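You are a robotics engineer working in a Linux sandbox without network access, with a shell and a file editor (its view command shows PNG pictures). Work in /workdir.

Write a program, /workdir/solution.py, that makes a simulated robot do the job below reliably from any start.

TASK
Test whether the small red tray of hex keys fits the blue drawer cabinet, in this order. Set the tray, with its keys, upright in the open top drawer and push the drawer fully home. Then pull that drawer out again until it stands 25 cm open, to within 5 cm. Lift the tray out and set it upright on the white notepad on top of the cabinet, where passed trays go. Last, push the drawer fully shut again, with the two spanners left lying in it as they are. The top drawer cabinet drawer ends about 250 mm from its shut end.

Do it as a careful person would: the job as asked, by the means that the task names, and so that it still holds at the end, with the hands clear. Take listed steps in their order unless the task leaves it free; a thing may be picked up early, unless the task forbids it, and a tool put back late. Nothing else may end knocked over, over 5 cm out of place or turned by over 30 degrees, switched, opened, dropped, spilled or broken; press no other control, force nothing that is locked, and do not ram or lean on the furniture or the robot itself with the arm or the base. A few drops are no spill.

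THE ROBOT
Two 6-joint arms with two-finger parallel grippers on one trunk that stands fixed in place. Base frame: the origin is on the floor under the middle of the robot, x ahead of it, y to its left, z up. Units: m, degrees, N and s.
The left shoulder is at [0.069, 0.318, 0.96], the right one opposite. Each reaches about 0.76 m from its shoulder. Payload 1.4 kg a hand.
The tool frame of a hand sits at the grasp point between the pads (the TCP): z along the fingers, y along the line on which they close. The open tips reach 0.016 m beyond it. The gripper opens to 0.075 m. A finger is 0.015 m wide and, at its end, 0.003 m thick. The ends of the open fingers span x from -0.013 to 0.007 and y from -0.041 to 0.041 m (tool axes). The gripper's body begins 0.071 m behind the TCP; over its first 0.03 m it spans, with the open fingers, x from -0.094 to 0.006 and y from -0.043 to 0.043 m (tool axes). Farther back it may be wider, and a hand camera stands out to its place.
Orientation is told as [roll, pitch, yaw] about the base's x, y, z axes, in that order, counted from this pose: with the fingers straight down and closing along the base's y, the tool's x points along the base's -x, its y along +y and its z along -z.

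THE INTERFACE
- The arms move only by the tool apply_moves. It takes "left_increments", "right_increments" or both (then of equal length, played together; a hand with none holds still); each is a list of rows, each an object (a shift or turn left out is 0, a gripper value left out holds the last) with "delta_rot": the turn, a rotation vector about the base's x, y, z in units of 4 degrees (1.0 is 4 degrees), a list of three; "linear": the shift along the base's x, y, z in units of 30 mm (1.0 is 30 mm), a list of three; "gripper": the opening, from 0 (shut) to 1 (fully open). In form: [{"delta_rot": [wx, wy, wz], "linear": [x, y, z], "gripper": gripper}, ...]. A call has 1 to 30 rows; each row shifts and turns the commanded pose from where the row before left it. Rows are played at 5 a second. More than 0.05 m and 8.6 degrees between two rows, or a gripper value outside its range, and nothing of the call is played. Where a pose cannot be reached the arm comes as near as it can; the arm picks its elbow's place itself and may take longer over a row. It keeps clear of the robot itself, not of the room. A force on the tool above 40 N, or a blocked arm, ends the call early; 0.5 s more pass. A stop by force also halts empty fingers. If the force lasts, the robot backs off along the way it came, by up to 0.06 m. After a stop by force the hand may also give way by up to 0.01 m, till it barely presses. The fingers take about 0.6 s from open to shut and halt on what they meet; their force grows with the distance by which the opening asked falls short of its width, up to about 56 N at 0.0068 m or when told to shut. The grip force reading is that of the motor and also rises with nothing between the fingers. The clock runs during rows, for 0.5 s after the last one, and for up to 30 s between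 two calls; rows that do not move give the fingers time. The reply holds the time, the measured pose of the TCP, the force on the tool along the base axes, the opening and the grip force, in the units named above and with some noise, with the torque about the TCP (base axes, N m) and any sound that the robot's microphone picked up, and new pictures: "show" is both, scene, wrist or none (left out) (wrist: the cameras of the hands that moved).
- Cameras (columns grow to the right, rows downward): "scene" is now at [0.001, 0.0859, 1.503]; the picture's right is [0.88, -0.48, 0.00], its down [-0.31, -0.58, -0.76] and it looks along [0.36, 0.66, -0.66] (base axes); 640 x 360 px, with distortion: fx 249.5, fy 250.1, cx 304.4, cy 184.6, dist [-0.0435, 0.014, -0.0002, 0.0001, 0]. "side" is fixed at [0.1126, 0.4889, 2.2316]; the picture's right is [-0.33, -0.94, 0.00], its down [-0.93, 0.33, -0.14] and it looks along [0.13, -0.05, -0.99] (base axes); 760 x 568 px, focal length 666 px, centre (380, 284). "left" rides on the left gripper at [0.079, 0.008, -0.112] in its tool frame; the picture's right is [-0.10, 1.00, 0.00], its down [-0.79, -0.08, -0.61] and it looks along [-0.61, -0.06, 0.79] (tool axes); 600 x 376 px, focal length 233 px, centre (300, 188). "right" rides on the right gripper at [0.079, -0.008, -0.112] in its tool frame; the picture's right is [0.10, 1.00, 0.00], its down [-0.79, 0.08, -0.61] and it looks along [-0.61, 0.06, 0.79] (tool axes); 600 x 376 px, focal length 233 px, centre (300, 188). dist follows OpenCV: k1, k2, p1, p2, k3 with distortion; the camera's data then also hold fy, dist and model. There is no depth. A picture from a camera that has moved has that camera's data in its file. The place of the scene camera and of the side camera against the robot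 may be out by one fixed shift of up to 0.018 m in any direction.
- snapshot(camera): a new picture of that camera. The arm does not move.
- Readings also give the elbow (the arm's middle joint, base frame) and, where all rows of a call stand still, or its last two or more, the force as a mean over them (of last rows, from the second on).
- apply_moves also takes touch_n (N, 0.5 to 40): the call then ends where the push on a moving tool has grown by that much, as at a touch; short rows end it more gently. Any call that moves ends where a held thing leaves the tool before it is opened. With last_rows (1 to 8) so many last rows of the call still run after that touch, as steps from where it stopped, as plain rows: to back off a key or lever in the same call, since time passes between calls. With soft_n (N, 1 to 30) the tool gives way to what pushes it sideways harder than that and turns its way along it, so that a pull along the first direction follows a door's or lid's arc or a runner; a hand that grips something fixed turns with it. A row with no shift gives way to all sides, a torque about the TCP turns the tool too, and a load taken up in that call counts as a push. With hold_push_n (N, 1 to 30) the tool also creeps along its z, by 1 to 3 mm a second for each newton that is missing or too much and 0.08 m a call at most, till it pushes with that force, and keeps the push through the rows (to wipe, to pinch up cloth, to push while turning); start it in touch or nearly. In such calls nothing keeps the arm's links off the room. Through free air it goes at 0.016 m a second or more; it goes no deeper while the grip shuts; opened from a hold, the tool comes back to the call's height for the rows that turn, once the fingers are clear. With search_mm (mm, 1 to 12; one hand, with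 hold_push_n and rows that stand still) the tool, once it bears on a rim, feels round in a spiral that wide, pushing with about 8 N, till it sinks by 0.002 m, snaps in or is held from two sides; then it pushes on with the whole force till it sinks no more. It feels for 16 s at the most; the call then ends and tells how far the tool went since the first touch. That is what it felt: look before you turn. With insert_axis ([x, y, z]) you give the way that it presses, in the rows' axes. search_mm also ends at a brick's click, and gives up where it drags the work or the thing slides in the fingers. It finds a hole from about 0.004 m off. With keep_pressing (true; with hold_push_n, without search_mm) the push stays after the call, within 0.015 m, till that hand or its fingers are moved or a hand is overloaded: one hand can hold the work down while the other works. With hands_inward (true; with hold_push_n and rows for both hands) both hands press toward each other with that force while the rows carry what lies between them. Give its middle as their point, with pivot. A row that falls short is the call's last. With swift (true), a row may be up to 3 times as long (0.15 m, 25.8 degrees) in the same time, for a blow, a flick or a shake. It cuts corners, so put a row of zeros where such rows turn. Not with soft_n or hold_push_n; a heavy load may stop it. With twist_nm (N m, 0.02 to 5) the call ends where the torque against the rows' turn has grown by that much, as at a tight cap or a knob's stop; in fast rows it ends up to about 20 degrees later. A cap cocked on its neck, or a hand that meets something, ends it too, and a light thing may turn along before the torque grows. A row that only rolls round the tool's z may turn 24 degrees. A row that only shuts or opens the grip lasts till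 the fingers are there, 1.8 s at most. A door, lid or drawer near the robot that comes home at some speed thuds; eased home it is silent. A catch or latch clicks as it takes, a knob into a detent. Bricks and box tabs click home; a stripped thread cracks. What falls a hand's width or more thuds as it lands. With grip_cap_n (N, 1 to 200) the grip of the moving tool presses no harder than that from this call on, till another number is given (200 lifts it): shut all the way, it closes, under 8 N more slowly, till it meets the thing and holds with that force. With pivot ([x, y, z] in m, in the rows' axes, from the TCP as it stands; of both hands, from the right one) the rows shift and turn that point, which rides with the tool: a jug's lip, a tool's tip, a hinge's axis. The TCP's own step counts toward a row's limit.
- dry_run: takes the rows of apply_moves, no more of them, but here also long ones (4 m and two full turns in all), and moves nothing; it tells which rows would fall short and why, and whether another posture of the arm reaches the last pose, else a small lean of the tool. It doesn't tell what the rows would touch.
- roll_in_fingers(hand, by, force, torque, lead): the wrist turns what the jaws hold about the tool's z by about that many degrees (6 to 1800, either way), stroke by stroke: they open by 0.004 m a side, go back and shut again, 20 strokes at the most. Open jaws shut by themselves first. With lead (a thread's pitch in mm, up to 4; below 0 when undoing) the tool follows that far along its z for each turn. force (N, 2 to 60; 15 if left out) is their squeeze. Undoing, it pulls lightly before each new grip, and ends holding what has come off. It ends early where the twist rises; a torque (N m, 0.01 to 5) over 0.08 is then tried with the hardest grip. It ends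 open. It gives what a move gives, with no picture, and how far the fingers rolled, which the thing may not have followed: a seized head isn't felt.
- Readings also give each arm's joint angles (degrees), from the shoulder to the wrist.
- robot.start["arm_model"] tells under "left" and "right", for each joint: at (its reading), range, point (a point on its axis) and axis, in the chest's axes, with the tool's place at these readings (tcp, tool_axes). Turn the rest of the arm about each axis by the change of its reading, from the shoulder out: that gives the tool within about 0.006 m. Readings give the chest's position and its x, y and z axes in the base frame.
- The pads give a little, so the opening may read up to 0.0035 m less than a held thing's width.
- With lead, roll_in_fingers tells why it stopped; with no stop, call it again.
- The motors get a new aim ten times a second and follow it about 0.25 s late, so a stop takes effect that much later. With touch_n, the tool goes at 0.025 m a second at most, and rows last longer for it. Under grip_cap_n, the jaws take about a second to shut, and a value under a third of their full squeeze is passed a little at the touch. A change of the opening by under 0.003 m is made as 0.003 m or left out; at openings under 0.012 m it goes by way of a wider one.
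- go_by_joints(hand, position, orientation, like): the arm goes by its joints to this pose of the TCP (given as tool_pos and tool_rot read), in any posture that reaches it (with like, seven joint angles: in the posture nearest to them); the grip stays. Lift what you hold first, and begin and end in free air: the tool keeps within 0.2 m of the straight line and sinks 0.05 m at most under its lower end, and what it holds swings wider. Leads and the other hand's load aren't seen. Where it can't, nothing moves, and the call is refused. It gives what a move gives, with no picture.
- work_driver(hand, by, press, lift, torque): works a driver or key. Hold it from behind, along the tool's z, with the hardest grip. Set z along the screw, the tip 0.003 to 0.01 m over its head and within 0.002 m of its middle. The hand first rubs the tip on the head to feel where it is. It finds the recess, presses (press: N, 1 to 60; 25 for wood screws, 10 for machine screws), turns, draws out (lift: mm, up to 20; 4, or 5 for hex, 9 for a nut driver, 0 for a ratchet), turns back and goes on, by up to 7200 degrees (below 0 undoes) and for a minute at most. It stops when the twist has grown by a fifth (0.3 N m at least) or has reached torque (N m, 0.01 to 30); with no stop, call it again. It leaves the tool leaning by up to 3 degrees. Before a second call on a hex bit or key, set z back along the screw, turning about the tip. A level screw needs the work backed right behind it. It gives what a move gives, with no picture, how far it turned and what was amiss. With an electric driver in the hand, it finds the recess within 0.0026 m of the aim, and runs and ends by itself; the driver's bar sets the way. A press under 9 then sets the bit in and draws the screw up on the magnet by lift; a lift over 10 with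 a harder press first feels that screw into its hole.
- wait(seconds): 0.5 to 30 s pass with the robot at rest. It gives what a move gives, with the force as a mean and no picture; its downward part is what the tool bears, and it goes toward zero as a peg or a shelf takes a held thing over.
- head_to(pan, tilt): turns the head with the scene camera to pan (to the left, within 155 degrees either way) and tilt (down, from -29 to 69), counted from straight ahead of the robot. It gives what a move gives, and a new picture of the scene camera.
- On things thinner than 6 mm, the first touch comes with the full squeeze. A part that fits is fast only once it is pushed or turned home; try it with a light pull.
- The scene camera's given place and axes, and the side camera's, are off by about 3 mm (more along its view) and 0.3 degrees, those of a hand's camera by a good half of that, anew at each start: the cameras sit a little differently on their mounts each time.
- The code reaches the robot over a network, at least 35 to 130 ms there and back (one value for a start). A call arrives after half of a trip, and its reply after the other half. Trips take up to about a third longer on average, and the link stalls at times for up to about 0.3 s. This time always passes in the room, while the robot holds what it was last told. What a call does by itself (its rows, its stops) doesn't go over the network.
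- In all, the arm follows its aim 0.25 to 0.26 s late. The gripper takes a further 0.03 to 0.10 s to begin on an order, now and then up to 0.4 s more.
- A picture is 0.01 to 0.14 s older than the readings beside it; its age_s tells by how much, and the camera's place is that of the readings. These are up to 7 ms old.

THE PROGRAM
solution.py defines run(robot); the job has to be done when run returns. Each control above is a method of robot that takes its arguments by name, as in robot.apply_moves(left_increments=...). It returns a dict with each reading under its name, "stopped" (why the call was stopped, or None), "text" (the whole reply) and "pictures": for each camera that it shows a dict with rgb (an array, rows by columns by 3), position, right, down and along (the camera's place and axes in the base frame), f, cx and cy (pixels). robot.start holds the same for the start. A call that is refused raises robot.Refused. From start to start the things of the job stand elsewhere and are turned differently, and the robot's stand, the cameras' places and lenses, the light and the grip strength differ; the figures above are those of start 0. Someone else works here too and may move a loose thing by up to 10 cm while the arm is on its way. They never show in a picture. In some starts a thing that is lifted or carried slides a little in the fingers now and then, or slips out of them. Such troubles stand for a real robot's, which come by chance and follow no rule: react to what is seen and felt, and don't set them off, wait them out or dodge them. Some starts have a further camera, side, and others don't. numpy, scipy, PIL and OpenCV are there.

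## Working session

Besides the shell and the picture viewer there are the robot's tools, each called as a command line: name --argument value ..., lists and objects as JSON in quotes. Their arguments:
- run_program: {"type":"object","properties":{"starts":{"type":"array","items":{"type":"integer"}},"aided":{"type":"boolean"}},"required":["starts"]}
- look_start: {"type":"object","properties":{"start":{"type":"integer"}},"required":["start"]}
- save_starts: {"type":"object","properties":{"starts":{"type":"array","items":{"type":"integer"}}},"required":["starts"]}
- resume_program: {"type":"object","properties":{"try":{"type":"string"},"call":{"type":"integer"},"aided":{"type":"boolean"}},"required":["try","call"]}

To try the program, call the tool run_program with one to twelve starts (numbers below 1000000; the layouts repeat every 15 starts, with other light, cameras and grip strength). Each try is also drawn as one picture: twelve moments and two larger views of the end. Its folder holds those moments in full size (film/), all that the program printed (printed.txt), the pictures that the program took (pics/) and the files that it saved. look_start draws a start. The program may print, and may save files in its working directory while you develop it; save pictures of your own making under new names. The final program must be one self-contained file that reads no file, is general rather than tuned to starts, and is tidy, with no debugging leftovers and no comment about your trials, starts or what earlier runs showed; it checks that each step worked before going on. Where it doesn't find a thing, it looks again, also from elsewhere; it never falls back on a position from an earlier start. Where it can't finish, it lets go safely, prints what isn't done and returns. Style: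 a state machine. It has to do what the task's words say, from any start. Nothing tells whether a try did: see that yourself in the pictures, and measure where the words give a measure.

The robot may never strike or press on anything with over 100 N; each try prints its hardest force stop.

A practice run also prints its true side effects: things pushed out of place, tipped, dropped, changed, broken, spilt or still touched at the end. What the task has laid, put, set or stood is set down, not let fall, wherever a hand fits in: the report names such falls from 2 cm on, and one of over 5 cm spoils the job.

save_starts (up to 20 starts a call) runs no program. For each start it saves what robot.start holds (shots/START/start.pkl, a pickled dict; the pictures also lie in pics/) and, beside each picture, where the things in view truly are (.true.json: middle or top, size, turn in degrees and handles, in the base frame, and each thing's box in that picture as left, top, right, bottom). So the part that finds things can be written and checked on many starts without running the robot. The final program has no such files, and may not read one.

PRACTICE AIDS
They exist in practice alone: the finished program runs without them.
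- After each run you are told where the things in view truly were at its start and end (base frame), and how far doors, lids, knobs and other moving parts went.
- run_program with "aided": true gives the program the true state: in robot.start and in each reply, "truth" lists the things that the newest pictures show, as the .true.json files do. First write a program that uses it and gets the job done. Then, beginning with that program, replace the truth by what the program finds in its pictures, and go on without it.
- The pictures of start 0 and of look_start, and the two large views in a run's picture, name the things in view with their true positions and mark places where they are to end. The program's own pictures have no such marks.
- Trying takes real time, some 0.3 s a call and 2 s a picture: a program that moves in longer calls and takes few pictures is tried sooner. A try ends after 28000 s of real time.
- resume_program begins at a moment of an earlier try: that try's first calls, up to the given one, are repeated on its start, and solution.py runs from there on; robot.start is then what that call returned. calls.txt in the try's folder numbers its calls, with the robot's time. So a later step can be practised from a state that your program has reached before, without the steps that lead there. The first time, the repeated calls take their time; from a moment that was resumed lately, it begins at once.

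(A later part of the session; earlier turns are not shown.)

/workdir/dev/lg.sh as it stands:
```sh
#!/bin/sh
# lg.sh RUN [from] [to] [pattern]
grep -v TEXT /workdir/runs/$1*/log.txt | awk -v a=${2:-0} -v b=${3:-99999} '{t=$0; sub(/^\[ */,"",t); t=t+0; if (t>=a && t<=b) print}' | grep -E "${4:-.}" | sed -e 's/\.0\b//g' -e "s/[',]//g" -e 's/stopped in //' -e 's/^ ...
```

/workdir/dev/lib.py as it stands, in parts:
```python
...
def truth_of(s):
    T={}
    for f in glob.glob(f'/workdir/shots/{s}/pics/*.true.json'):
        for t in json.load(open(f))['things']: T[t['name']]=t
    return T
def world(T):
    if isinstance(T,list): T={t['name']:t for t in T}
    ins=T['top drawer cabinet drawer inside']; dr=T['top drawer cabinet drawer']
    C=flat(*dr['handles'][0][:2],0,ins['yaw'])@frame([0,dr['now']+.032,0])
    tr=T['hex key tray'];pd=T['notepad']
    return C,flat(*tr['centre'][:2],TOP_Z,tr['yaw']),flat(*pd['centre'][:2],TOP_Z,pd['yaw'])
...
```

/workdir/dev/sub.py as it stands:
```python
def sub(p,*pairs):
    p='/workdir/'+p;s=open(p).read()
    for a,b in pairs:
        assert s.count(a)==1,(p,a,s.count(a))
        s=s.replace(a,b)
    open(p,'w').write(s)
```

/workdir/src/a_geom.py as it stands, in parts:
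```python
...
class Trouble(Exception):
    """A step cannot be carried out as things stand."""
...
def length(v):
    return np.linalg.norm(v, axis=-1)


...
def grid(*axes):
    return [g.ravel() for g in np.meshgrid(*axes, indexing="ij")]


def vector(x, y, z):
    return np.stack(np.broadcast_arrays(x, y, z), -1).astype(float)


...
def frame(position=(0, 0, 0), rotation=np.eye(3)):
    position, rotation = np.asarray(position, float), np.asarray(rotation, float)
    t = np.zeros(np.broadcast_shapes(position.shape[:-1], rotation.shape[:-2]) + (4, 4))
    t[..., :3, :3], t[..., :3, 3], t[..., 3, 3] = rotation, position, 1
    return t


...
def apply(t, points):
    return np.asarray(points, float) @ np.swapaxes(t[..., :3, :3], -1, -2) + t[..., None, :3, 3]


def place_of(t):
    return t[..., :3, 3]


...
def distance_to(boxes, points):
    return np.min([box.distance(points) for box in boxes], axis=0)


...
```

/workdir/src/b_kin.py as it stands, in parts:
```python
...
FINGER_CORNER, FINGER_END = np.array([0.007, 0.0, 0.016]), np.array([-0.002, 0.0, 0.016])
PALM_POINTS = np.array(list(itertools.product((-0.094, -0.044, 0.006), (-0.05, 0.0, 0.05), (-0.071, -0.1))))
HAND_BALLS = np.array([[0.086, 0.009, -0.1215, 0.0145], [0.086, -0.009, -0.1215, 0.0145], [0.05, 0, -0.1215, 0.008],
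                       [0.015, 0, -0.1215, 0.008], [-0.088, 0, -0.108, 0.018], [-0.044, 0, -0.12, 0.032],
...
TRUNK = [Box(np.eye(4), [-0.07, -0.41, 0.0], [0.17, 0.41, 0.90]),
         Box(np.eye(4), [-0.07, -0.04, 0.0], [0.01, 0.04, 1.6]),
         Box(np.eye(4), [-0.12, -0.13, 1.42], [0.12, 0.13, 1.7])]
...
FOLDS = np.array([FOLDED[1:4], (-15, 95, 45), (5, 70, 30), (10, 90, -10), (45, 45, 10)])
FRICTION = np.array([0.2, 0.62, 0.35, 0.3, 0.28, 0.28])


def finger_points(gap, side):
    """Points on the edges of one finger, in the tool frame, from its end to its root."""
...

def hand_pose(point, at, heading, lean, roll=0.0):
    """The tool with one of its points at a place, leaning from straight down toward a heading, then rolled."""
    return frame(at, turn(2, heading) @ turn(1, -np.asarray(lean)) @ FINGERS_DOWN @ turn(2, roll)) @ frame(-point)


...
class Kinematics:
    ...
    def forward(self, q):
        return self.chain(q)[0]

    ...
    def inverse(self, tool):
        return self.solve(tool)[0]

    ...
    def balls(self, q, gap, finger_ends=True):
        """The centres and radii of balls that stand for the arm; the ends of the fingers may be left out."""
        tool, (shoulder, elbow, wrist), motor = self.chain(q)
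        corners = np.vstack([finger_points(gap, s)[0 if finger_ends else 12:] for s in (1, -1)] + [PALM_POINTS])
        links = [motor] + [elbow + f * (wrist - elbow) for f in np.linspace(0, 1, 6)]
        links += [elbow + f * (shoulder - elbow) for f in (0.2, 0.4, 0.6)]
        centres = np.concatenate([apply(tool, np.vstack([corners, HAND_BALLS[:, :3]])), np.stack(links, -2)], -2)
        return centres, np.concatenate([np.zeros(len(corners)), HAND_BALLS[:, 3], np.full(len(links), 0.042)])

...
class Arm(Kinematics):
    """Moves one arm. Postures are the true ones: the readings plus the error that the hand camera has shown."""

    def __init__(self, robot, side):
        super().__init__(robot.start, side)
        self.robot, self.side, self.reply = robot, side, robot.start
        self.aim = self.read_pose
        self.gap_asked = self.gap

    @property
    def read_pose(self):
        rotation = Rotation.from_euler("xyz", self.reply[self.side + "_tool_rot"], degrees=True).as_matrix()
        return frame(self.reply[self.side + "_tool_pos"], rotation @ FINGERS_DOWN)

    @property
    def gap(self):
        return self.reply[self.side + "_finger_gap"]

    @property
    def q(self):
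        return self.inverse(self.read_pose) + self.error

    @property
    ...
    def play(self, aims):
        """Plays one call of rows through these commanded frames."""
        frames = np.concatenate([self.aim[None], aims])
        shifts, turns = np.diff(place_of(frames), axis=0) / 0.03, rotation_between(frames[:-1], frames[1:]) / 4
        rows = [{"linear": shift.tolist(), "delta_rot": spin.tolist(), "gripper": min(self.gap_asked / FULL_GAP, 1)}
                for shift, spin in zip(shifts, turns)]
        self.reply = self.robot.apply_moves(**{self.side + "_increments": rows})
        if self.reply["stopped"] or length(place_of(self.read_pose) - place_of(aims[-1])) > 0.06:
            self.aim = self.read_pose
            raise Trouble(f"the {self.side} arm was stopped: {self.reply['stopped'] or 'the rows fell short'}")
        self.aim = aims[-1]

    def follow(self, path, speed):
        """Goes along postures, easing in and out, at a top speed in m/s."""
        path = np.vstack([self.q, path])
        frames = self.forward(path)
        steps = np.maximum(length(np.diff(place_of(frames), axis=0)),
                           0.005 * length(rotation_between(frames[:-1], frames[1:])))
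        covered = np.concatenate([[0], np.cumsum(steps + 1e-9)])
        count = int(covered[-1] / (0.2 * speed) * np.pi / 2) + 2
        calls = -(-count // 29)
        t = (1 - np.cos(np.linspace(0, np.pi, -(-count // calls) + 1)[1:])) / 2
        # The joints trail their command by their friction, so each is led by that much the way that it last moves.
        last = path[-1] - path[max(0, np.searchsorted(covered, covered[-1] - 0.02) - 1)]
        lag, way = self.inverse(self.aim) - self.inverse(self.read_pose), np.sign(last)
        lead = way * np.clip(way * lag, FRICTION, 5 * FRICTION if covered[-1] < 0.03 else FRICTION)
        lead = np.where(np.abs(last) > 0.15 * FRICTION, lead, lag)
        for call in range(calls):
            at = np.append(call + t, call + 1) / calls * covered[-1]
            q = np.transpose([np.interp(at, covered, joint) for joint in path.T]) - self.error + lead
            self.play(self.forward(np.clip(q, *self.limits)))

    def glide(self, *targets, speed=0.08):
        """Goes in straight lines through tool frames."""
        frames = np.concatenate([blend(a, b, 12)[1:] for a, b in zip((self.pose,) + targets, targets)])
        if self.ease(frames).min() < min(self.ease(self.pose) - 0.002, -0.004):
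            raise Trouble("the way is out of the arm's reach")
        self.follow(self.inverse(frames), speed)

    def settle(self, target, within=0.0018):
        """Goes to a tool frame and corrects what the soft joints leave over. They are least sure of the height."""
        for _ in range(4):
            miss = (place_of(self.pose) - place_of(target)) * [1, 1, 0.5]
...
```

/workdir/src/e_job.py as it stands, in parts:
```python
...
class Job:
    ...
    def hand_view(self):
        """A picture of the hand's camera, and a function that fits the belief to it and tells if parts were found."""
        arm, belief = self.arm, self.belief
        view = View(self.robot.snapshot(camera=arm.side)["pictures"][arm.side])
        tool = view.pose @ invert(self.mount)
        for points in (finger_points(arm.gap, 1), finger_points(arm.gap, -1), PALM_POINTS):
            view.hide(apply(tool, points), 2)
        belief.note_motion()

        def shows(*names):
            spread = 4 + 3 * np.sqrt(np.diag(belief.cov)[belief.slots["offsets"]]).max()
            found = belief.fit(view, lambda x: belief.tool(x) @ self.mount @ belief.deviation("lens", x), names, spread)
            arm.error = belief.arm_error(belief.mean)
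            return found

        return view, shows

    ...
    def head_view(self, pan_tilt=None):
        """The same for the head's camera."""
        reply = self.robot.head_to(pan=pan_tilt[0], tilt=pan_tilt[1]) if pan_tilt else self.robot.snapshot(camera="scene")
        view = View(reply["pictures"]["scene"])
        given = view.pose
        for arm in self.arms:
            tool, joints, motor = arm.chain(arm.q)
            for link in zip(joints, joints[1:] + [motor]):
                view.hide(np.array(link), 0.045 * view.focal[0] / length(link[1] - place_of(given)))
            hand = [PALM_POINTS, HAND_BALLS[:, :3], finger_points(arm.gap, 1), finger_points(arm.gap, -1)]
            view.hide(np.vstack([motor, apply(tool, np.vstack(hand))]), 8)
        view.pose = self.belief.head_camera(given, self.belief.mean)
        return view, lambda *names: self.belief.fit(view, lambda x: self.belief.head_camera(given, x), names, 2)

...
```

```bash
cd /workdir && ls runs | tail -12; W=170 dev/lg.sh 010_start0 | head -150
```

```text
007_start1
007_start18
008_start0
008_start2
008_start3
008_start4
008_start7
008_start9
009_start0
009_start1
010_start0
010_start1
[0] >> fold 
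[3.2] #1 l n13 tip [182.2 625.4 980.3] lag [-0.5 1.6 3.2] F [0.2 -1.5 -0.1] gap 0.075 q [62 22 75 83 -0 61] 
[8.2] #2 l n22 tip [167 428.1 1061.8] lag [1.4 0.5 -0.1] F [-1.4 0.9 0.2] gap 0.075 q [50 -45 114 71 -0 0] 
[11.3] #3 r n13 tip [393 -302.7 975.6] lag [-1.1 0.5 1] F [-3.2 0.1 -2.6] gap 0.075 q [-0 26 70 84 0 -0] 
[16.6] #4 r n24 tip [169.1 -428.9 1059.1] lag [-1.5 0.1 -1.6] F [0.5 -0.6 0.9] gap 0.075 q [-50 -45 115 70 -0 0] 
[16.6] >> look 
[24.4] #7 l n24 tip [618.7 -191.9 1149.4] lag [5.2 -0.8 2.5] F [-2.6 -1.9 -3.5] gap 0.075 q [-8 8 74 36 0 0] 
[29.8] #8 l n24 tip [918.3 -548.8 1114] lag [1.8 -2.4 -4.8] F [-0.4 0 1.3] gap 0.075 q [-50 45 44 10 0 -0] 
[30.8] fit005 S [tray] {cab: 0.99 dra: 1 pad: 1 tra: 1} tray [221.1 54.4 960] y-0 t0 err[1 -0 0] -0 T0 | pad [-22 109.1 960] y-46 t0 err[-1 2 -0] -0 T0 | open 250 (250) 
[30.8] >> stow tray [221.1 54.4 960] y-0 t0 err[1 -0 0] -0 T0 | pad [-22 109.1 960] y-46 t0 err[-1 2 -0] -0 T0 | open 250 (250)
[30.8] >> turn_tray 
[30.8] >> take 
[36.4] #10 l n4 tip [916.2 -547.1 1114.4] lag [0.8 -1 -5.2] F [-2.7 -0.3 0.4] gap 0.0183 q [-50 45 45 10 0 -0] 
[42.3] #11 l n27 tip [685 -62.3 1066.1] lag [-4.1 -1.2 5.6] F [5.8 4 1.8] gap 0.0183 q [-2 33 63 18 3 3] 
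[48.3] #12 l n27 tip [162.4 28.6 1014.6] lag [-0.1 -3.7 2.8] F [-0.3 4 1.3] gap 0.0183 q [54 18 84 28 7 6] 
[48.3] fit006 W [tray] {cab: 1 pad: 1 tra: 0.99} tray [222.2 54.9 960.1] y-0 t0 err[2 0 0] -0 T0 | pad [-21.7 109.4 960] y-46 t0 err[-1 2 0] 0 T0 | open 249.9 (250) dq [-
[50.8] #14 l n7 tip [164.5 46.2 990.2] lag [-1.7 2.4 -0.6] F [1.2 -4.2 -1] gap 0.0183 q [53 23 83 25 7 6] 
[50.8] fit007 W [tray] {cab: 1 pad: 1 tra: 1} tray [222.2 54.3 960.1] y-1 t0.1 err[2 -0 0] -1 T0 | pad [-21.5 109.4 960] y-46 t0 err[-1 2 0] 0 T0 | open 249.9 (250) dq [-
[53.1] #16 l n6 tip [163.2 54.5 968.2] lag [-0.8 0.5 -7.4] F [0.5 0.4 2.6] gap 0.0183 q [54 25 84 21 7 6] 
[53.1] fit008 W [tray] {cab: 1 pad: 1 tra: 0.95} tray [220.3 52.8 960.1] y-1 t0.1 err[-0 -2 0] -1 T0 | pad [-21.9 109.5 960] y-46 t0 err[-1 2 0] 0 T0 | open 249.9 (250) d
[55.2] #18 l n4 tip [162.5 54.2 967.3] lag [-0.8 0.5 -6.7] F [1.3 -1.2 0.9] gap 0.0027 q [54 25 84 21 8 6] 
[60.2] #19 l n22 tip [167.7 53.5 967.4] lag [2.8 -3.5 -0.3] F [-0.4 3.1 0.6] gap 0.0027 q [49 25 85 20 -7 -6] 
[65.1] #20 l n22 tip [176.5 42.1 968.2] lag [1.1 2.4 -1] F [-0.2 -4.9 -2.2] gap 0.0027 q [45 26 82 27 -22 -20] 
[70] #21 l n22 tip [184.3 36.8 967.6] lag [0.9 2 -0.1] F [-1.3 -5.7 -1.6] gap 0.0027 q [41 30 74 37 -35 -36] 
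[70] >> set_down 
[71.6] #22 l n5 tip [183.4 38.7 966.3] lag [1.3 0 -8.6] F [-0.2 0.6 1.9] gap 0.0027 q [41 30 75 36 -36 -37] 
[73.2] #23 l n4 tip [183.9 38.3 964.7] lag [0.8 0.4 -7] F [-1.4 0.1 2.1] gap 0.0176 q [41 30 75 36 -36 -37] 
[76.3] #24 l n13 tip [203.7 19.1 1009.7] lag [0.2 -0.7 9.5] F [-0.8 -1.9 -3] gap 0.0176 q [38 27 69 47 -37 -39] 
[76.3] >> look 
[82.1] #25 l n26 tip [699.7 -88.7 1047.4] lag [3.6 0 -2.6] F [-6 -3.7 -2.6] gap 0.0176 q [-9 37 56 28 -18 -19] 
[87.9] #26 l n26 tip [918.6 -548.3 1113.6] lag [2.4 -3.4 -4.5] F [-6.6 1 -2.7] gap 0.0176 q [-50 45 45 10 -0 0] 
[88.9] fit012 S [tray] {cab: 0.99 dra: 1 pad: 1 tra: 1} tray [225.6 82 960] y44 t0 err[2 2 -0] -1 T0 | pad [-21.5 109.5 960] y-46 t0 err[-1 2 -0] -0 T0 | open 250 (250) 
[88.9] >> stow tray [225.6 82 960] y44 t0 err[2 2 -0] -1 T0 | pad [-21.5 109.5 960] y-46 t0 err[-1 2 -0] -0 T0 | open 250 (250)
[88.9] >> take 
[103.2] #28 l n4 tip [919.9 -550.2 1114.4] lag [1.4 -2.1 -5.2] F [-0.2 -0.1 0.2] gap 0.0748 q [-50 45 45 9 -0 0] 
[109.1] #29 l n27 tip [703 -66.7 1048.8] lag [-2.6 -0.2 6] F [5.3 6.3 1.7] gap 0.0748 q [0 43 45 33 19 22] 
[115.1] #30 l n27 tip [190.2 49.3 1015.4] lag [-0.8 -1.5 6] F [0.1 1 -1.3] gap 0.0748 q [59 41 46 61 41 47] 
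[116.2] #31 l n3 tip [190.8 45.4 1015.2] lag [-0.9 1.5 -2.5] F [3 -5.2 -2.7] gap 0.0748 q [59 41 45 62 41 47] 
[117.4] #32 l n3 tip [191.2 47.7 1008.3] lag [0 1.9 -7.7] F [1.3 -1.4 1.7] gap 0.0748 q [59 41 47 61 41 47] 
[117.4] fit013 W [tray] {cab: 1 tra: 0.99} tray [224.2 80.2 960] y45 t0 err[1 0 0] 0 T0 | pad [-21 109.2 960] y-46 t0 err[-0 2 -0] -0 T0 | open 250.1 (250) dq [-0.8 0.6 0
[119.6] #34 l n6 tip [201.9 56.8 989.7] lag [1.6 0.9 1.7] F [-2.5 4.9 1.9] gap 0.0748 q [57 41 52 54 40 45] 
[119.6] fit014 W [tray] {cab: 0.98 tra: 0.99} tray [224.5 79.9 960.1] y45 t0.1 err[1 -0 0] 0 T0 | pad [-20.9 109.2 960] y-46 t0 err[-0 2 -0] -0 T0 | open 250.1 (250) dq [
[121.8] #36 l n6 tip [209.1 64.5 963.5] lag [1.5 1.1 -7.3] F [-1.1 0.5 2] gap 0.0748 q [56 41 58 47 40 44] 
[121.8] fit015 W [tray] {cab: 0.99 tra: 0.95} tray [224 80 960.1] y45 t0.1 err[1 -0 0] 0 T0 | pad [-20.9 109.2 960] y-46 t0 err[-0 2 -0] -0 T0 | open 250.2 (250) dq [-0.8
[123.8] #38 l n4 tip [209.7 65.8 963.9] lag [0.8 -0.3 -6.9] F [-0.9 2.8 4] gap 0.0629 q [56 41 58 47 39 43] 
[123.8] >> carry 
[125.6] #39 l n6 tip [209.1 62.8 986.2] lag [0.7 3 3.2] F [2.4 -6.9 -2.8] gap 0.0629 q [56 43 49 55 38 43] 
[125.6] fit016 W [tray] {cab: 0.99 tra: 0.99} tray [223.3 77.7 982.4] y46 t1.7 err[1 0 0] -0 T1 | pad [-20.9 109.2 960] y-46 t0 err[-0 2 -0] -0 T0 | open 250.2 (250) dq [
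[132.6] #41 l n30 tip [141.5 -12.7 977.5] lag [0.2 1 8.7] F [-1.1 4 0.9] gap 0.0629 q [54 13 97 23 -3 -3] 
[139.2] #42 l n30 tip [81.8 -94.9 986.2] lag [-3.4 2.6 5] F [-0 -3.8 -2.2] gap 0.0629 q [53 12 93 47 -42 -51] 
[143.7] #43 l n20 tip [83.2 -96.8 847.1] lag [-1.6 2.9 0] F [0.4 0.7 0.8] gap 0.0629 q [52 21 115 17 -42 -52] 
[145.1] #44 l n4 tip [80.7 -93.7 849] lag [-2.2 4.7 9.6] F [0.6 3.6 -1.4] gap 0.0629 q [52 21 116 15 -43 -51] 
[145.1] fit017 W [tray] {cab: 1 dra: 0.6 tra: 0.98} tray [62.8 -87.3 842.7] y160 t1.5 err[-1 -2 -0] -0 T1 | pad [-20.9 109.1 960] y-46 t0 err[-0 2 -0] -0 T0 | open 250.2 
[145.1] >> set_down 
[147.8] #46 l n8 tip [79.8 -93 840] lag [0.1 -0.7 -7.2] F [0.4 -3.3 4] gap 0.0629 q [52 22 117 13 -43 -51] 
[149.8] #47 l n4 tip [79 -93.1 840.3] lag [0.9 -0.6 -7.5] F [-0.6 0.8 0.4] gap 0.0749 q [53 22 117 12 -43 -51] 
[152.9] #48 l n13 tip [105.5 -102.4 886.4] lag [-0.5 1.8 7] F [-0.6 -0.1 -2] gap 0.0749 q [48 15 113 27 -45 -56] 
[152.9] >> look 
[159.9] #49 l n30 tip [587.3 -54.1 1038.6] lag [2.9 0.7 -2.4] F [-1.3 -0.3 0.3] gap 0.0749 q [0 27 69 32 -23 -29] 
[166.4] #50 l n30 tip [921.6 -548.7 1114.3] lag [1.1 -2.7 -5.1] F [0.8 -0 0.6] gap 0.0749 q [-50 45 44 10 -0 -0] 
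[167.4] fit021 S [tray] {cab: 0.99 dra: 1 pad: 1 tra: 1} tray [61.4 -82.5 837] y161 t0 err[1 2 -0] 1 T0 | pad [-21.4 109.2 960] y-46 t0 err[-1 2 0] -0 T0 | open 250.3 (25
[167.4] >> push tray [61.4 -82.5 837] y161 t0 err[1 2 -0] 1 T0 | pad [-21.4 109.2 960] y-46 t0 err[-1 2 0] -0 T0 | open 250.3 (250)
[172.8] #52 l n4 tip [921.6 -549.1 1114] lag [0.8 -1.6 -4.8] F [-4.4 1.7 -1.7] gap 0 q [-50 45 44 10 -0 0] 
[179.7] #53 l n30 tip [693.7 -5.4 1061.3] lag [-2.7 0.7 9.9] F [3.7 3.3 0.5] gap 0 q [9 40 68 -10 24 -28] 
[186.3] #54 l n30 tip [109 76.2 1041.8] lag [-0.1 -3.1 5.4] F [-3.1 3.5 -0.4] gap 0 q [74 34 93 -32 51 -59] 
[192.9] #55 l n30 tip [-170.1 -305.9 914.9] lag [1.8 0.4 -4.1] F [0.1 0.8 2.2] gap 0 q [136 47 120 -76 77 -89] 
[192.9] fit022 W [] {dra: 1} tray [61.4 -82.5 837] y161 t0 err[1 1 -0] 1 T0 | pad [-21.4 109.2 960] y-46 t0 err[-1 2 0] -0 T0 | open 250.3 (250) dq [-0.8 1.5 0.5 -0 -1.3 
[194.5] #57 l n3 tip [-172.6 -306.5 916.1] lag [-1.6 -1 6.9] F [0.6 -0.3 -2.8] gap 0 q [136 47 120 -78 76 -90] 
[194.5] fit023 W [] {dra: 1} tray [61.4 -82.5 837] y161 t0 err[1 1 -0] 1 T0 | pad [-21.4 109.2 960] y-46 t0 err[-1 2 0] -0 T0 | open 250.3 (250) dq [-0.8 1.5 0.6 -0.1 -1.
[197.1] #59 l n8 tip [-171.6 -284.7 916.3] lag [0.9 2.1 3.9] F [-1.6 -0.2 -2.8] gap 0 q [133 47 120 -76 73 -89] 
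[201.2] #60 l n18 tip [-171.2 -167.2 912.1] lag [-0.9 9.7 0.2] F [4.2 -5.8 2.1] gap 0 q [117 49 114 -72 58 -90] 
[205.3] #61 l n18 tip [-170 -34.3 912.6] lag [-1.2 2.4 -1.4] F [3.9 -3.7 1.9] gap 0 q [102 57 96 -62 42 -90] 
[206.7] #62 l n4 tip [-169.9 -33.5 912.3] lag [-1.2 8.6 -1.1] F [7 -8 1.4] gap 0 q [102 57 96 -62 42 -90] 
[208.9] #63 l n8 tip [-171.6 -67.6 912] lag [0.7 -1 7.9] F [-2.8 2.3 -2.7] gap 0 q [105 54 102 -65 45 -90] 
[208.9] >> look 
[215.2] #64 l n26 tip [224.5 81 1107] lag [2.8 -1 10.9] F [-0.6 0.3 -2.8] gap 0 q [62 27 96 -31 45 -89] 
[220.9] #65 l n26 tip [674.5 -129.8 1207] lag [2.8 1.2 -2.6] F [-2.8 -3.3 -3.3] gap 0 q [8 19 79 -5 33 -67] 
[226.7] #66 l n26 tip [918.5 -547.7 1113.3] lag [3.3 -1.7 -6.6] F [-7.9 1.4 -3.4] gap 0 q [-50 44 46 10 -0 -0] 
[227.7] >> pull pad [-21.5 108.8 960] y-46 t0 err[-1 1 0] -0 T0 | open -0.2 (-0)
[232.3] #68 l n4 tip [918.8 -547.5 1112.8] lag [2.9 -1.5 -6.1] F [-7.3 0.3 -2.4] gap 0.075 q [-50 44 46 10 -0 -0] 
[239.4] #69 l n28 tip [714.5 -40.1 1145.5] lag [-1.2 0.3 4.7] F [-2.4 -3.8 -2.9] gap 0.075 q [10 46 45 11 34 -69] 
[245.5] #70 l n28 tip [187.7 142.4 1096] lag [-0.2 -1.6 7.1] F [-0.6 3 0] gap 0.075 q [64 41 72 -16 45 -89] 
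[251.7] #71 l n28 tip [-171 -55.7 915.5] lag [-0.5 2.1 -4.7] F [2.8 -1.6 2.7] gap 0.075 q [104 55 100 -65 44 -90] 
[251.7] fit027 W [] {cab: 1 dra: 1} pad [-21.5 108.8 960] y-46 t0 err[-1 1 -0] -0 T0 | open -0.1 (-0) dq [-0.6 1.1 0.4 -0 -1.9 1.4]
[253.4] #73 l n3 tip [-171.8 -55.4 915.4] lag [1.4 2 -4.5] F [2.5 -1.3 -0.7] gap 0.075 q [104 55 100 -64 44 -90] 
[253.4] fit028 W [] {cab: 1 dra: 1} pad [-21.5 108.8 960] y-46 t0 err[-1 1 -0] -0 T0 | open -0.1 (-0) dq [-0.7 1.1 0.4 0 -2 1.4]
[256] #75 l n8 tip [-172.3 -12.7 916.1] lag [1.2 3 -5.1] F [3.3 -2.5 1.8] gap 0.075 q [100 58 92 -60 40 -90] 
[257.8] #76 l n4 tip [-173 -11.9 916.4] lag [1.8 2.2 -5.4] F [2.1 -0.8 1.9] gap 0.0238 q [100 58 92 -60 39 -90] 
[262.1] #77 l n19 tip [-174.9 -134 918.3] lag [2.1 -8.8 1.8] F [-3.7 5.9 -1.9] gap 0.0238 q [113 50 111 -71 52 -90] 
[266.5] #78 l n19 tip [-174.3 -262.4 919.4] lag [2.4 -9.1 0.1] F [-1.9 5.2 0.8] gap 0.0238 q [130 47 119 -76 70 -90] 
[267.9] #79 l n4 tip [-174.1 -268.3 919] lag [5 -8.9 -9.3] F [-1.3 5.2 4.7] gap 0.0238 q [131 47 119 -76 71 -90] 
[270] #80 l n4 tip [-174.2 -267.2 919.7] lag [5.1 -10 -9.9] F [-0.3 -0.1 -0.6] gap 0.075 q [131 47 119 -76 70 -91] 
[272.4] #81 l n9 tip [-170.5 -311.6 914.5] lag [1.1 -0.9 -2.1] F [1.1 1.3 2.8] gap 0.075 q [137 47 120 -77 77 -91] 
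[272.4] >> look 
[278.2] #82 l n23 tip [-44.4 -44.6 1044.4] lag [-0.5 3.8 -1.3] F [3.6 -3.2 0.4] gap 0.075 q [97 29 104 -40 62 -70] 
[283.4] #83 l n23 tip [382.8 113.1 1062.9] lag [2.2 2.9 -3] F [-0.2 -4.2 -1.3] gap 0.075 q [44 35 83 -22 39 -44] 
[288.5] #84 l n23 tip [787.1 -105.8 1084.5] lag [2.9 0.4 -4.4] F [-4 -3.2 -1.4] gap 0.075 q [-4 40 64 -6 19 -22] 
[293.6] #85 l n23 tip [919.9 -548.1 1109.3] lag [1.7 -0.8 -2.6] F [-4 1.5 -2.4] gap 0.075 q [-50 45 47 9 -0 -0] 
[294.7] fit032 S [tray] {cab: 0.99 dra: 1 pad: 1 tra: 1} tray [61.6 -86.3 837] y161 t0 err[1 2 -0] 1 T0 | pad [-21.6 109.1 960] y-46 t0 err[-1 1 0] -0 T0 | open 254.3 (25
[294.7] >> pass_tray tray [61.6 -86.3 837] y161 t0 err[1 2 -0] 1 T0 | pad [-21.6 109.1 960] y-46 t0 err[-1 1 0] -0 T0 | open 254.3 (253.9)
[294.7] >> take 
[300.3] #87 l n4 tip [919.7 -548.1 1109.4] lag [1.7 -0.4 -2.7] F [-3.3 1.1 -1.3] gap 0.075 q [-50 45 46 9 -0 -0] 
[306.7] #88 l n28 tip [602.7 -95.6 1010.5] lag [-2.1 0.7 5.6] F [4.2 2.9 1.1] gap 0.075 q [-4 27 72 36 -25 -36] 
[312.9] #89 l n28 tip [108.2 -103.3 887.6] lag [-1.2 -1.1 -4.9] F [1 -0.6 2] gap 0.075 q [48 15 113 28 -45 -57] 
[312.9] fit033 W [tray] {cab: 1 dra: 0.49 tra: 0.99} tray [61.1 -89.3 837.1] y160 t0.1 err[0 -1 0] 0 T0 | pad [-21.6 109.1 960] y-46 t0 err[-1 1 0] -0 T0 | open 254.3 (25
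[315.4] #91 l n7 tip [89.7 -100.7 863.5] lag [0.2 -1.2 -4.6] F [1 0.3 1.8] gap 0.075 q [51 18 116 19 -43 -53] 
[315.4] fit034 W [tray] {cab: 1 dra: 0.59 tra: 1} tray [60.3 -89.5 837.1] y160 t0.1 err[-1 -1 0] 0 T0 | pad [-21.6 109.1 960] y-46 t0 err[-1 1 0] -0 T0 | open 254.3 (253.
[317.7] #93 l n6 tip [80.7 -98.8 838.3] lag [-0.1 -1 -4.4] F [0.6 -0.4 2.2] gap 0.075 q [52 21 118 12 -43 -51] 
[318.9] #94 l n3 tip [81.7 -98.3 838.4] lag [0.1 1.4 -0.7] F [-0.1 -3.3 -0.6] gap 0.075 q [52 21 118 13 -43 -52] 
[320] #95 l n3 tip [80.5 -95 842.5] lag [-0.6 1 4.7] F [-0.1 0.8 -0.5] gap 0.075 q [52 21 117 13 -43 -51] 
[321.2] #96 l n3 tip [81.5 -99.6 840.5] lag [0.6 0.2 2.3] F [-0.5 2 -1] gap 0.075 q [52 21 118 13 -43 -51] 
[321.2] fit035 W [tray] {cab: 1 dra: 0.63 tra: 0.99} tray [60 -93.2 837] y161 t0.2 err[-1 -5 -0] 1 T0 | pad [-21.6 109.1 960] y-46 t0 err[-1 1 0] -0 T0 | open 254.2 (253.
[322.8] #98 l n3 tip [80.6 -100.8 840.5] lag [-0.9 3.1 5.4] F [-0.3 1.3 -0.3] gap 0.075 q [53 21 118 13 -43 -52] 
[322.8] fit036 W [tray] {cab: 1 dra: 0.61 tra: 0.99} tray [59.5 -93.7 836.9] y161 t0.3 err[-1 -5 -0] 1 T0 | pad [-21.6 109.1 960] y-46 t0 err[-1 1 0] -0 T0 | open 254.2 (
[324.9] #100 l n4 tip [80.8 -100.4 840.6] lag [-0.5 2.9 5.2] F [0.5 0.8 -0.1] gap 0.0629 q [53 21 118 13 -43 -52] 
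[324.9] >> carry 
[330.1] #101 l n23 tip [80.6 -104.6 988.9] lag [-1.1 2.9 11.3] F [0.1 0.4 -3.1] gap 0.0629 q [53 10 95 47 -43 -51] 
[330.1] fit037 W [tray] {cab: 1 dra: 0.82 pad: 1 tra: 1} tray [59.3 -96.9 985.8] y161 t0.6 err[2 -2 -0] 1 T1 | pad [-21.5 109 960] y-46 t0 err[-1 1 0] 0 T0 | open 254.1 (
[337] #103 l n29 tip [-13.3 81.9 973.6] lag [-1.7 5.1 5.5] F [4.2 -7.4 -3.2] gap 0.0629 q [69 47 46 39 4 4] 
[338.3] #104 l n4 tip [-12.7 87.8 982.9] lag [-0.1 5.1 16.5] F [0.5 -0.5 -2.6] gap 0.0629 q [69 48 45 38 5 4] 
[338.3] fit038 W [tray] {cab: 1 pad: 0 tra: 0.98} tray [-24.1 107.9 973.8] y108 t1.2 err[1 0 1] -0 T1 | pad [-21.5 109 960] y-46 t0 err[34 -103 0] 26 T0 | open 254.1 (253
[338.3] >> set_down 
[341.1] #106 l n8 tip [-15.5 91.7 971.1] lag [3.6 1.3 9.8] F [-5 9.7 3.3] gap 0.0629 q [69 46 50 32 5 4] 
[342.6] #107 l n4 tip [-15.1 91.9 970.9] lag [3.2 1 10] F [-2.9 5.2 0.3] gap 0.0749 q [69 46 51 32 4 4] 
[345.8] #108 l n13 tip [-7.1 66.9 1014.9] lag [0.3 -3.9 5.9] F [-1.8 6.9 1.9] gap 0.0749 q [69 40 51 38 5 4] 
[345.8] >> look 
[350.8] #109 l n22 tip [425.1 121 1059.2] lag [4.1 0.7 -1.3] F [-1.7 -5.5 -1.7] gap 0.0749 q [28 40 50 27 3 3] 
[355.7] #110 l n22 tip [789.5 -125 1095.8] lag [4.2 -0.3 -4.3] F [2.5 2.7 2.1] gap 0.0749 q [-12 41 48 18 1 1] 
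[360.7] #111 l n22 tip [915.8 -546.1 1132.7] lag [3.5 -2 -5.5] F [-0.4 0.5 1.9] gap 0.0749 q [-50 43 46 9 -0 -0] 
[361.7] fit042 S [tray] {cab: 0.99 dra: 1 pad: 1 tra: 1} tray [-27 115.3 961.4] y108 t1.5 err[-2 3 -3] -0 T4 | pad [-57.2 214.3 960] y-72 t0 err[-1 2 0] 0 T0 | open 254.2
[361.7] >> nudge tray [-27 115.3 961.4] y108 t1.5 err[-2 3 -3] -0 T4 | pad [-57.2 214.3 960] y-72 t0 err[-1 2 0] 0 T0 | open 254.2 (253.9)
[366.7] #113 l n4 tip [916.8 -546.6 1132.4] lag [2.5 -1 -5.2] F [-8.4 1.2 -3.5] gap 0 q [-50 43 45 9 -0 -0] 
[371.6] #114 l n22 tip [788.6 -138.8 1080.9] lag [-1.4 1.1 8.2] F [5.9 3.1 2.4] gap 0 q [-10 36 63 7 4 -26] 
[376.6] #115 l n22 tip [431 96.3 1041.1] lag [-1.2 -0.6 5.2] F [2 5.5 1.4] gap 0 q [32 29 80 5 8 -53] 
[381.5] #116 l n22 tip [7.3 33.8 1002.7] lag [0.6 -2.3 4] F [-1.5 4 0.4] gap 0 q [77 21 98 3 12 -82] 
[381.5] fit043 W [tray pad] {cab: 1 pad: 1 tra: 1} tray [-25.8 112.7 963.7] y108 t3.1 err[-1 0 -0] 0 T4 | pad [-57 213.7 960] y-72 t0 err[-1 1 0] 0 T0 | open 254.2 (253.9
[383.9] #118 l n7 tip [3.7 44 969.5] lag [1.9 2.7 -5.2] F [-0.7 -0.4 0.9] gap 0 q [76 26 99 -2 11 -83] 
[385.1] #119 l n3 tip [4.6 45.5 970.5] lag [2.7 4.3 -1.8] F [2.3 -4.6 -1] gap 0 q [76 26 99 -2 12 -83] 
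[388.8] #120 l n16 tip [-6.4 76.4 971.2] lag [1.6 3.8 -2.2] F [3.3 -5.4 -0.3] gap 0 q [75 33 88 2 11 -83] 
[388.8] fit044 W [tray pad] {cab: 1 pad: 1 tra: 1} tray [-32.1 134.4 965] y108 t4.9 err[-1 3 -0] 0 T5 | pad [-56.6 213.7 960] y-72 t0 err[-1 1 0] 0 T0 | open 254.2 (253.9
[390.6] #122 l n4 tip [-1.5 68.1 968] lag [2.9 0.8 7.1] F [-3.1 4.5 0.5] gap 0 q [75 31 92 0 10 -84] 
[394.4] #123 l n16 tip [-12.6 98.1 971.5] lag [1.8 3.5 -2.7] F [2.2 -5.6 -0.5] gap 0 q [75 37 80 5 10 -84] 
[394.4] fit045 W [tray pad] {cab: 1 pad: 1 tra: 1} tray [-39.3 153.3 966.2] y108 t6.6 err[-0 1 0] 0 T6 | pad [-56.6 213.9 960] y-72 t0 err[-0 1 0] 0 T0 | open 254.2 (253.
[396.2] #125 l n4 tip [-11.3 85.3 966.7] lag [0.9 -0.9 7.7] F [-2.5 5.6 0.6] gap 0 q [75 35 85 3 11 -83] 
[397.3] #126 l n3 tip [-9.4 85.2 969.4] lag [1.2 0.7 8.1] F [-2.6 4.7 0.4] gap 0 q [75 35 86 2 10 -83] 
[401.1] #127 l n16 tip [-19.5 116.7 972.8] lag [1.2 3.4 -4.1] F [2.6 -5.7 -0.2] gap 0 q [74 42 73 8 10 -84] 
[401.1] fit046 W [tray pad] {cab: 0.99 pad: 1 tra: 1} tray [-44.7 171.1 967.7] y108 t0.3 err[-0 1 -0] 0 T0 | pad [-56.6 214.1 960] y-72 t0 err[1 0 0] 0 T0 | open 254.2 (2
[402.9] #129 l n4 tip [-15.6 104.8 977.3] lag [-1.1 -1.9 6.8] F [-2.8 5.7 0.4] gap 0 q [75 39 77 7 10 -83] 
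[406.7] #130 l n16 tip [-25.2 134.7 978.9] lag [1.1 4 -4.6] F [3.9 -6.4 -2.1] gap 0 q [74 47 62 14 10 -84] 
[406.7] fit047 W [tray pad] {cab: 0.95 pad: 1 tra: 0.99} tray [-50.5 189.7 967.8] y108 t0.3 err[-0 1 -0] -0 T0 | pad [-56.6 214.4 960] y-72 t0 err[1 1 0] 0 T0 | open 254.
```

View /workdir/start0/pics/000_scene.png

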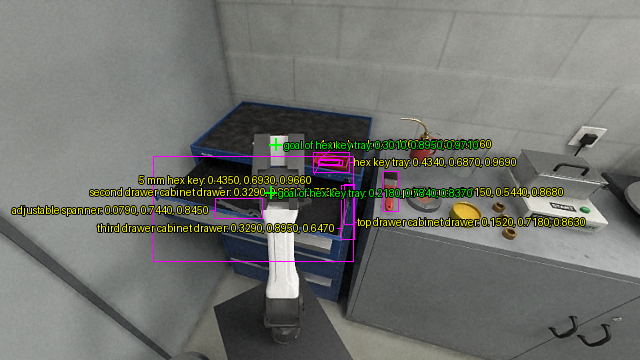

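```bash
cd /workdir && cat dev/sub.py && cp -r src old/src_010 && python - <<'EOF'
exec(open('dev/sub.py').read())
sub('src/b_kin.py',
('''PALM_POINTS = np.array(list(itertools.product((-0.094, -0.044, 0.006), (-0.05, 0.0, 0.05), (-0.071, -0.1))))
''',''),
('''FRICTION = np.array([0.2, 0.62, 0.35, 0.3, 0.28, 0.28])
''','''FRICTION, MOST_SAG = np.array([0.18, 0.56, 0.32, 0.27, 0.25, 0.25]), 5.0
'''),
('''def hand_pose(point''','''def palm_points(gap):
    """Points on the gripper's body, with the fingers' carriages that slide out of it."""
    half = max(0.05, gap / 2 + 0.035)
    return np.array(list(itertools.product((-0.094, -0.044, 0.006), (-half, -0.025, 0.025, half), (-0.071, -0.1))))


def hand_pose(point'''),
("for s in (1, -1)] + [PALM_POINTS])","for s in (1, -1)] + [palm_points(gap)])"),
('''        self.aim = self.read_pose
        self.gap_asked = self.gap
''','''        self.aim, self.gap_asked, self.lead = self.read_pose, self.gap, np.zeros(6)
'''),
('''        if self.reply["stopped"] or length(place_of(self.read_pose) - place_of(aims[-1])) > 0.06:
            self.aim = self.read_pose
            raise Trouble(f"the {self.side} arm was stopped: {self.reply['stopped'] or 'the rows fell short'}")
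        self.aim = aims[-1]
''','''        self.aim, stopped = aims[-1], self.reply["stopped"]
        if stopped or length(place_of(self.read_pose) - place_of(self.aim)) > 0.07:
            self.rest()
            raise Trouble(f"the {self.side} arm was stopped: {stopped or 'the rows fell short'}")

    def rest(self):
        """Commands the pose that the arm has, so that it presses on nothing and its command is known again."""
        self.aim, self.lead = self.read_pose, np.zeros(6)
        position, orientation, like = (self.reply[f"{self.side}_{name}"] for name in ("tool_pos", "tool_rot", "joint angles"))
        self.reply = self.robot.go_by_joints(hand=self.side, position=position, orientation=orientation, like=like)
'''),
('''        # The joints trail their command by their friction, so each is led by that much the way that it last moves.
        last = path[-1] - path[max(0, np.searchsorted(covered, covered[-1] - 0.02) - 1)]
        lag, way = self.inverse(self.aim) - self.inverse(self.read_pose), np.sign(last)
        lead = way * np.clip(way * lag, FRICTION, 5 * FRICTION if covered[-1] < 0.03 else FRICTION)
        lead = np.where(np.abs(last) > 0.15 * FRICTION, lead, lag)
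        for call in range(calls):
            at = np.append(call + t, call + 1) / calls * covered[-1]
            q = np.transpose([np.interp(at, covered, joint) for joint in path.T]) - self.error + lead
            self.play(self.forward(np.clip(q, *self.limits)))
''','''        for call in range(calls):
            at = np.concatenate([[call], call + t, [call + 1]]) / calls * covered[-1]
            postures = np.transpose([np.interp(at, covered, joint) for joint in path.T])
            self.play(self.aims_for(postures, loaded=self.gripping or covered[-1] < 0.025))

    def aims_for(self, postures, loaded):
        """Commands that lead each joint by its friction, the way that it moves, and by what a load bends it."""
        beyond = self.inverse(self.aim) - self.inverse(self.read_pose) - self.lead
        sag, commands = np.clip(beyond, -MOST_SAG, MOST_SAG) * loaded, []
        for before, posture in zip(postures, postures[1:]):
            self.lead = np.clip(self.lead + 5 * (posture - before), -FRICTION, FRICTION)
            beyond = beyond + np.clip(sag - beyond, -1.5, 1.5)
            commands.append(posture - self.error + self.lead + beyond)
        return self.forward(np.clip(commands, *self.limits))
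'''),
('''    @property
    def q(self):''','''    @property
    def gripping(self):
        return self.gap_asked == 0 and self.gap > 0.001

    @property
    def q(self):'''),
)
sub('src/e_job.py',
("finger_points(arm.gap, -1), PALM_POINTS):","finger_points(arm.gap, -1), palm_points(arm.gap)):"),
("hand = [PALM_POINTS, HAND","hand = [palm_points(arm.gap), HAND"))
EOF
python dev/t_plan.py; python - <<'EOF'
exec(open('/workdir/dev/lib.py').read())
for s in range(15):
    if s==13: continue
    C,tray,pad=world(truth_of(s))
    D=C@frame([0,-.29,0]);P=apply(D,vector(*grid(np.linspace(-.31,.31,30),[-.036],[.83,.92])))
    print(s,round(distance_to(TRUNK,P).min(),3),end='; ')
EOF
```

```text
def sub(p,*pairs):
    p='/workdir/'+p;s=open(p).read()
    for a,b in pairs:
        assert s.count(a)==1,(p,a,s.count(a))
        s=s.replace(a,b)
    open(p,'w').write(s)
0 tray [ 0.6 -0.4  0.   0.1] pad [-2.1  0.6  0.   0.6] open 0.3104
2 tray [ 0.9  0.7 -0.  -0.1] pad [-2.3  0.4 -0.   0.1] open 0.2499
3 tray [ 1.4  0.6  0.  -0. ] pad [-2.2 -0.2 -0.   0.4] open 0.2498
4 tray [-0.2  0.7 -0.  -0.1] pad [2.8 0.4 0.  0.1] open 0.2498
7 tray [ 0.3  2.4 -0.  -0.4] pad [ 1.1  0.1 -0.   0.5] open 0.2499
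9 tray [ 0.3  0.6 -0.   0.9] pad [-2.9 -0.2  0.  -0.4] open 0.2503
 0 D0.642 TURN (0.058 L43) [0.221 0.055 0.   ]->[ 0.221  0.083 45.   ] stow (0.000 L50) [  0.105  -0.085 150.   ] pass (0.000 L50) short 0.000 nudge (0.002 L45) 7.9s
 1 D0.715 stow (0.000 L50) [  0.045  -0.085 -10.   ] pass (0.040 L50) short 0.036 nudge (0.013 L52) 9.2s
 2 D0.639 stow (0.000 L50) [  0.045  -0.085 -10.   ] pass (0.022 L50) short 0.000 nudge (0.010 L45) 11.3s
 3 D0.760 stow (0.022 L50) [  0.045  -0.085 -10.   ] pass (0.040 L50) short 0.080 nudge (0.013 L58) 9.2s
 4 D0.713 TURN (0.058 L43) [0.255 0.219 0.   ]->[  0.241   0.177 -15.   ] stow (0.000 L50) [  0.045  -0.085 -10.   ] pass (0.040 L50) short 0.032 nudge (0.011 L45) 9.7s
 5 D0.724 stow (0.022 L50) [  0.045  -0.085 -10.   ] pass (0.040 L50) short 0.044 nudge (0.011 L52) 8.7s
 6 D0.760 stow (0.022 L50) [  0.045  -0.085 -10.   ] pass (0.040 L50) short 0.080 nudge (0.014 L58) 9.0s
 7 D0.723 TURN (0.058 L50) [0.255 0.109 0.   ]->[  0.241   0.095 -15.   ] stow (0.022 L50) [  0.045  -0.085 -10.   ] pass (0.040 L50) short 0.044 nudge (0.012 L52) 8.3s
 8 D0.665 stow (0.000 L50) [  0.045  -0.085 -10.   ] pass (0.040 L50) short 0.000 nudge (0.010 L45) 9.4s
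 9 D0.763 TURN (0.058 L43) [0.255 0.163 0.   ]->[  0.235   0.143 -15.   ] stow (0.022 L50) [  0.045  -0.085 -10.   ] pass (0.040 L50) short 0.084 nudge (0.009 L58) 9.2s
10 D0.651 stow (0.000 L50) [  0.045  -0.085 -10.   ] pass (0.040 L50) short 0.000 nudge (0.010 L45) 9.8s
11 D0.700 TURN (0.058 L43) [0.255 0.175 0.   ]->[0.255 0.147 0.   ] stow (0.022 L50) [  0.045  -0.085 -10.   ] pass (0.040 L50) short 0.020 nudge (0.008 L45) 10.9s
12 D0.721 TURN (0.058 L43) [0.255 0.134 0.   ]->[  0.24    0.148 -15.   ] stow (0.000 L50) [  0.045  -0.085 -10.   ] pass (0.040 L50) short 0.040 nudge (0.011 L52) 10.7s
14 D0.736 stow (0.022 L50) [  0.045  -0.085 -10.   ] pass (0.040 L50) short 0.056 nudge (0.011 L52) 8.5s
0 0.005; 1 0.044; 2 0.009; 3 0.044; 4 0.044; 5 0.044; 6 0.044; 7 0.115; 8 0.044; 9 0.12; 10 0.044; 11 0.044; 12 0.044; 14 0.044; 
```

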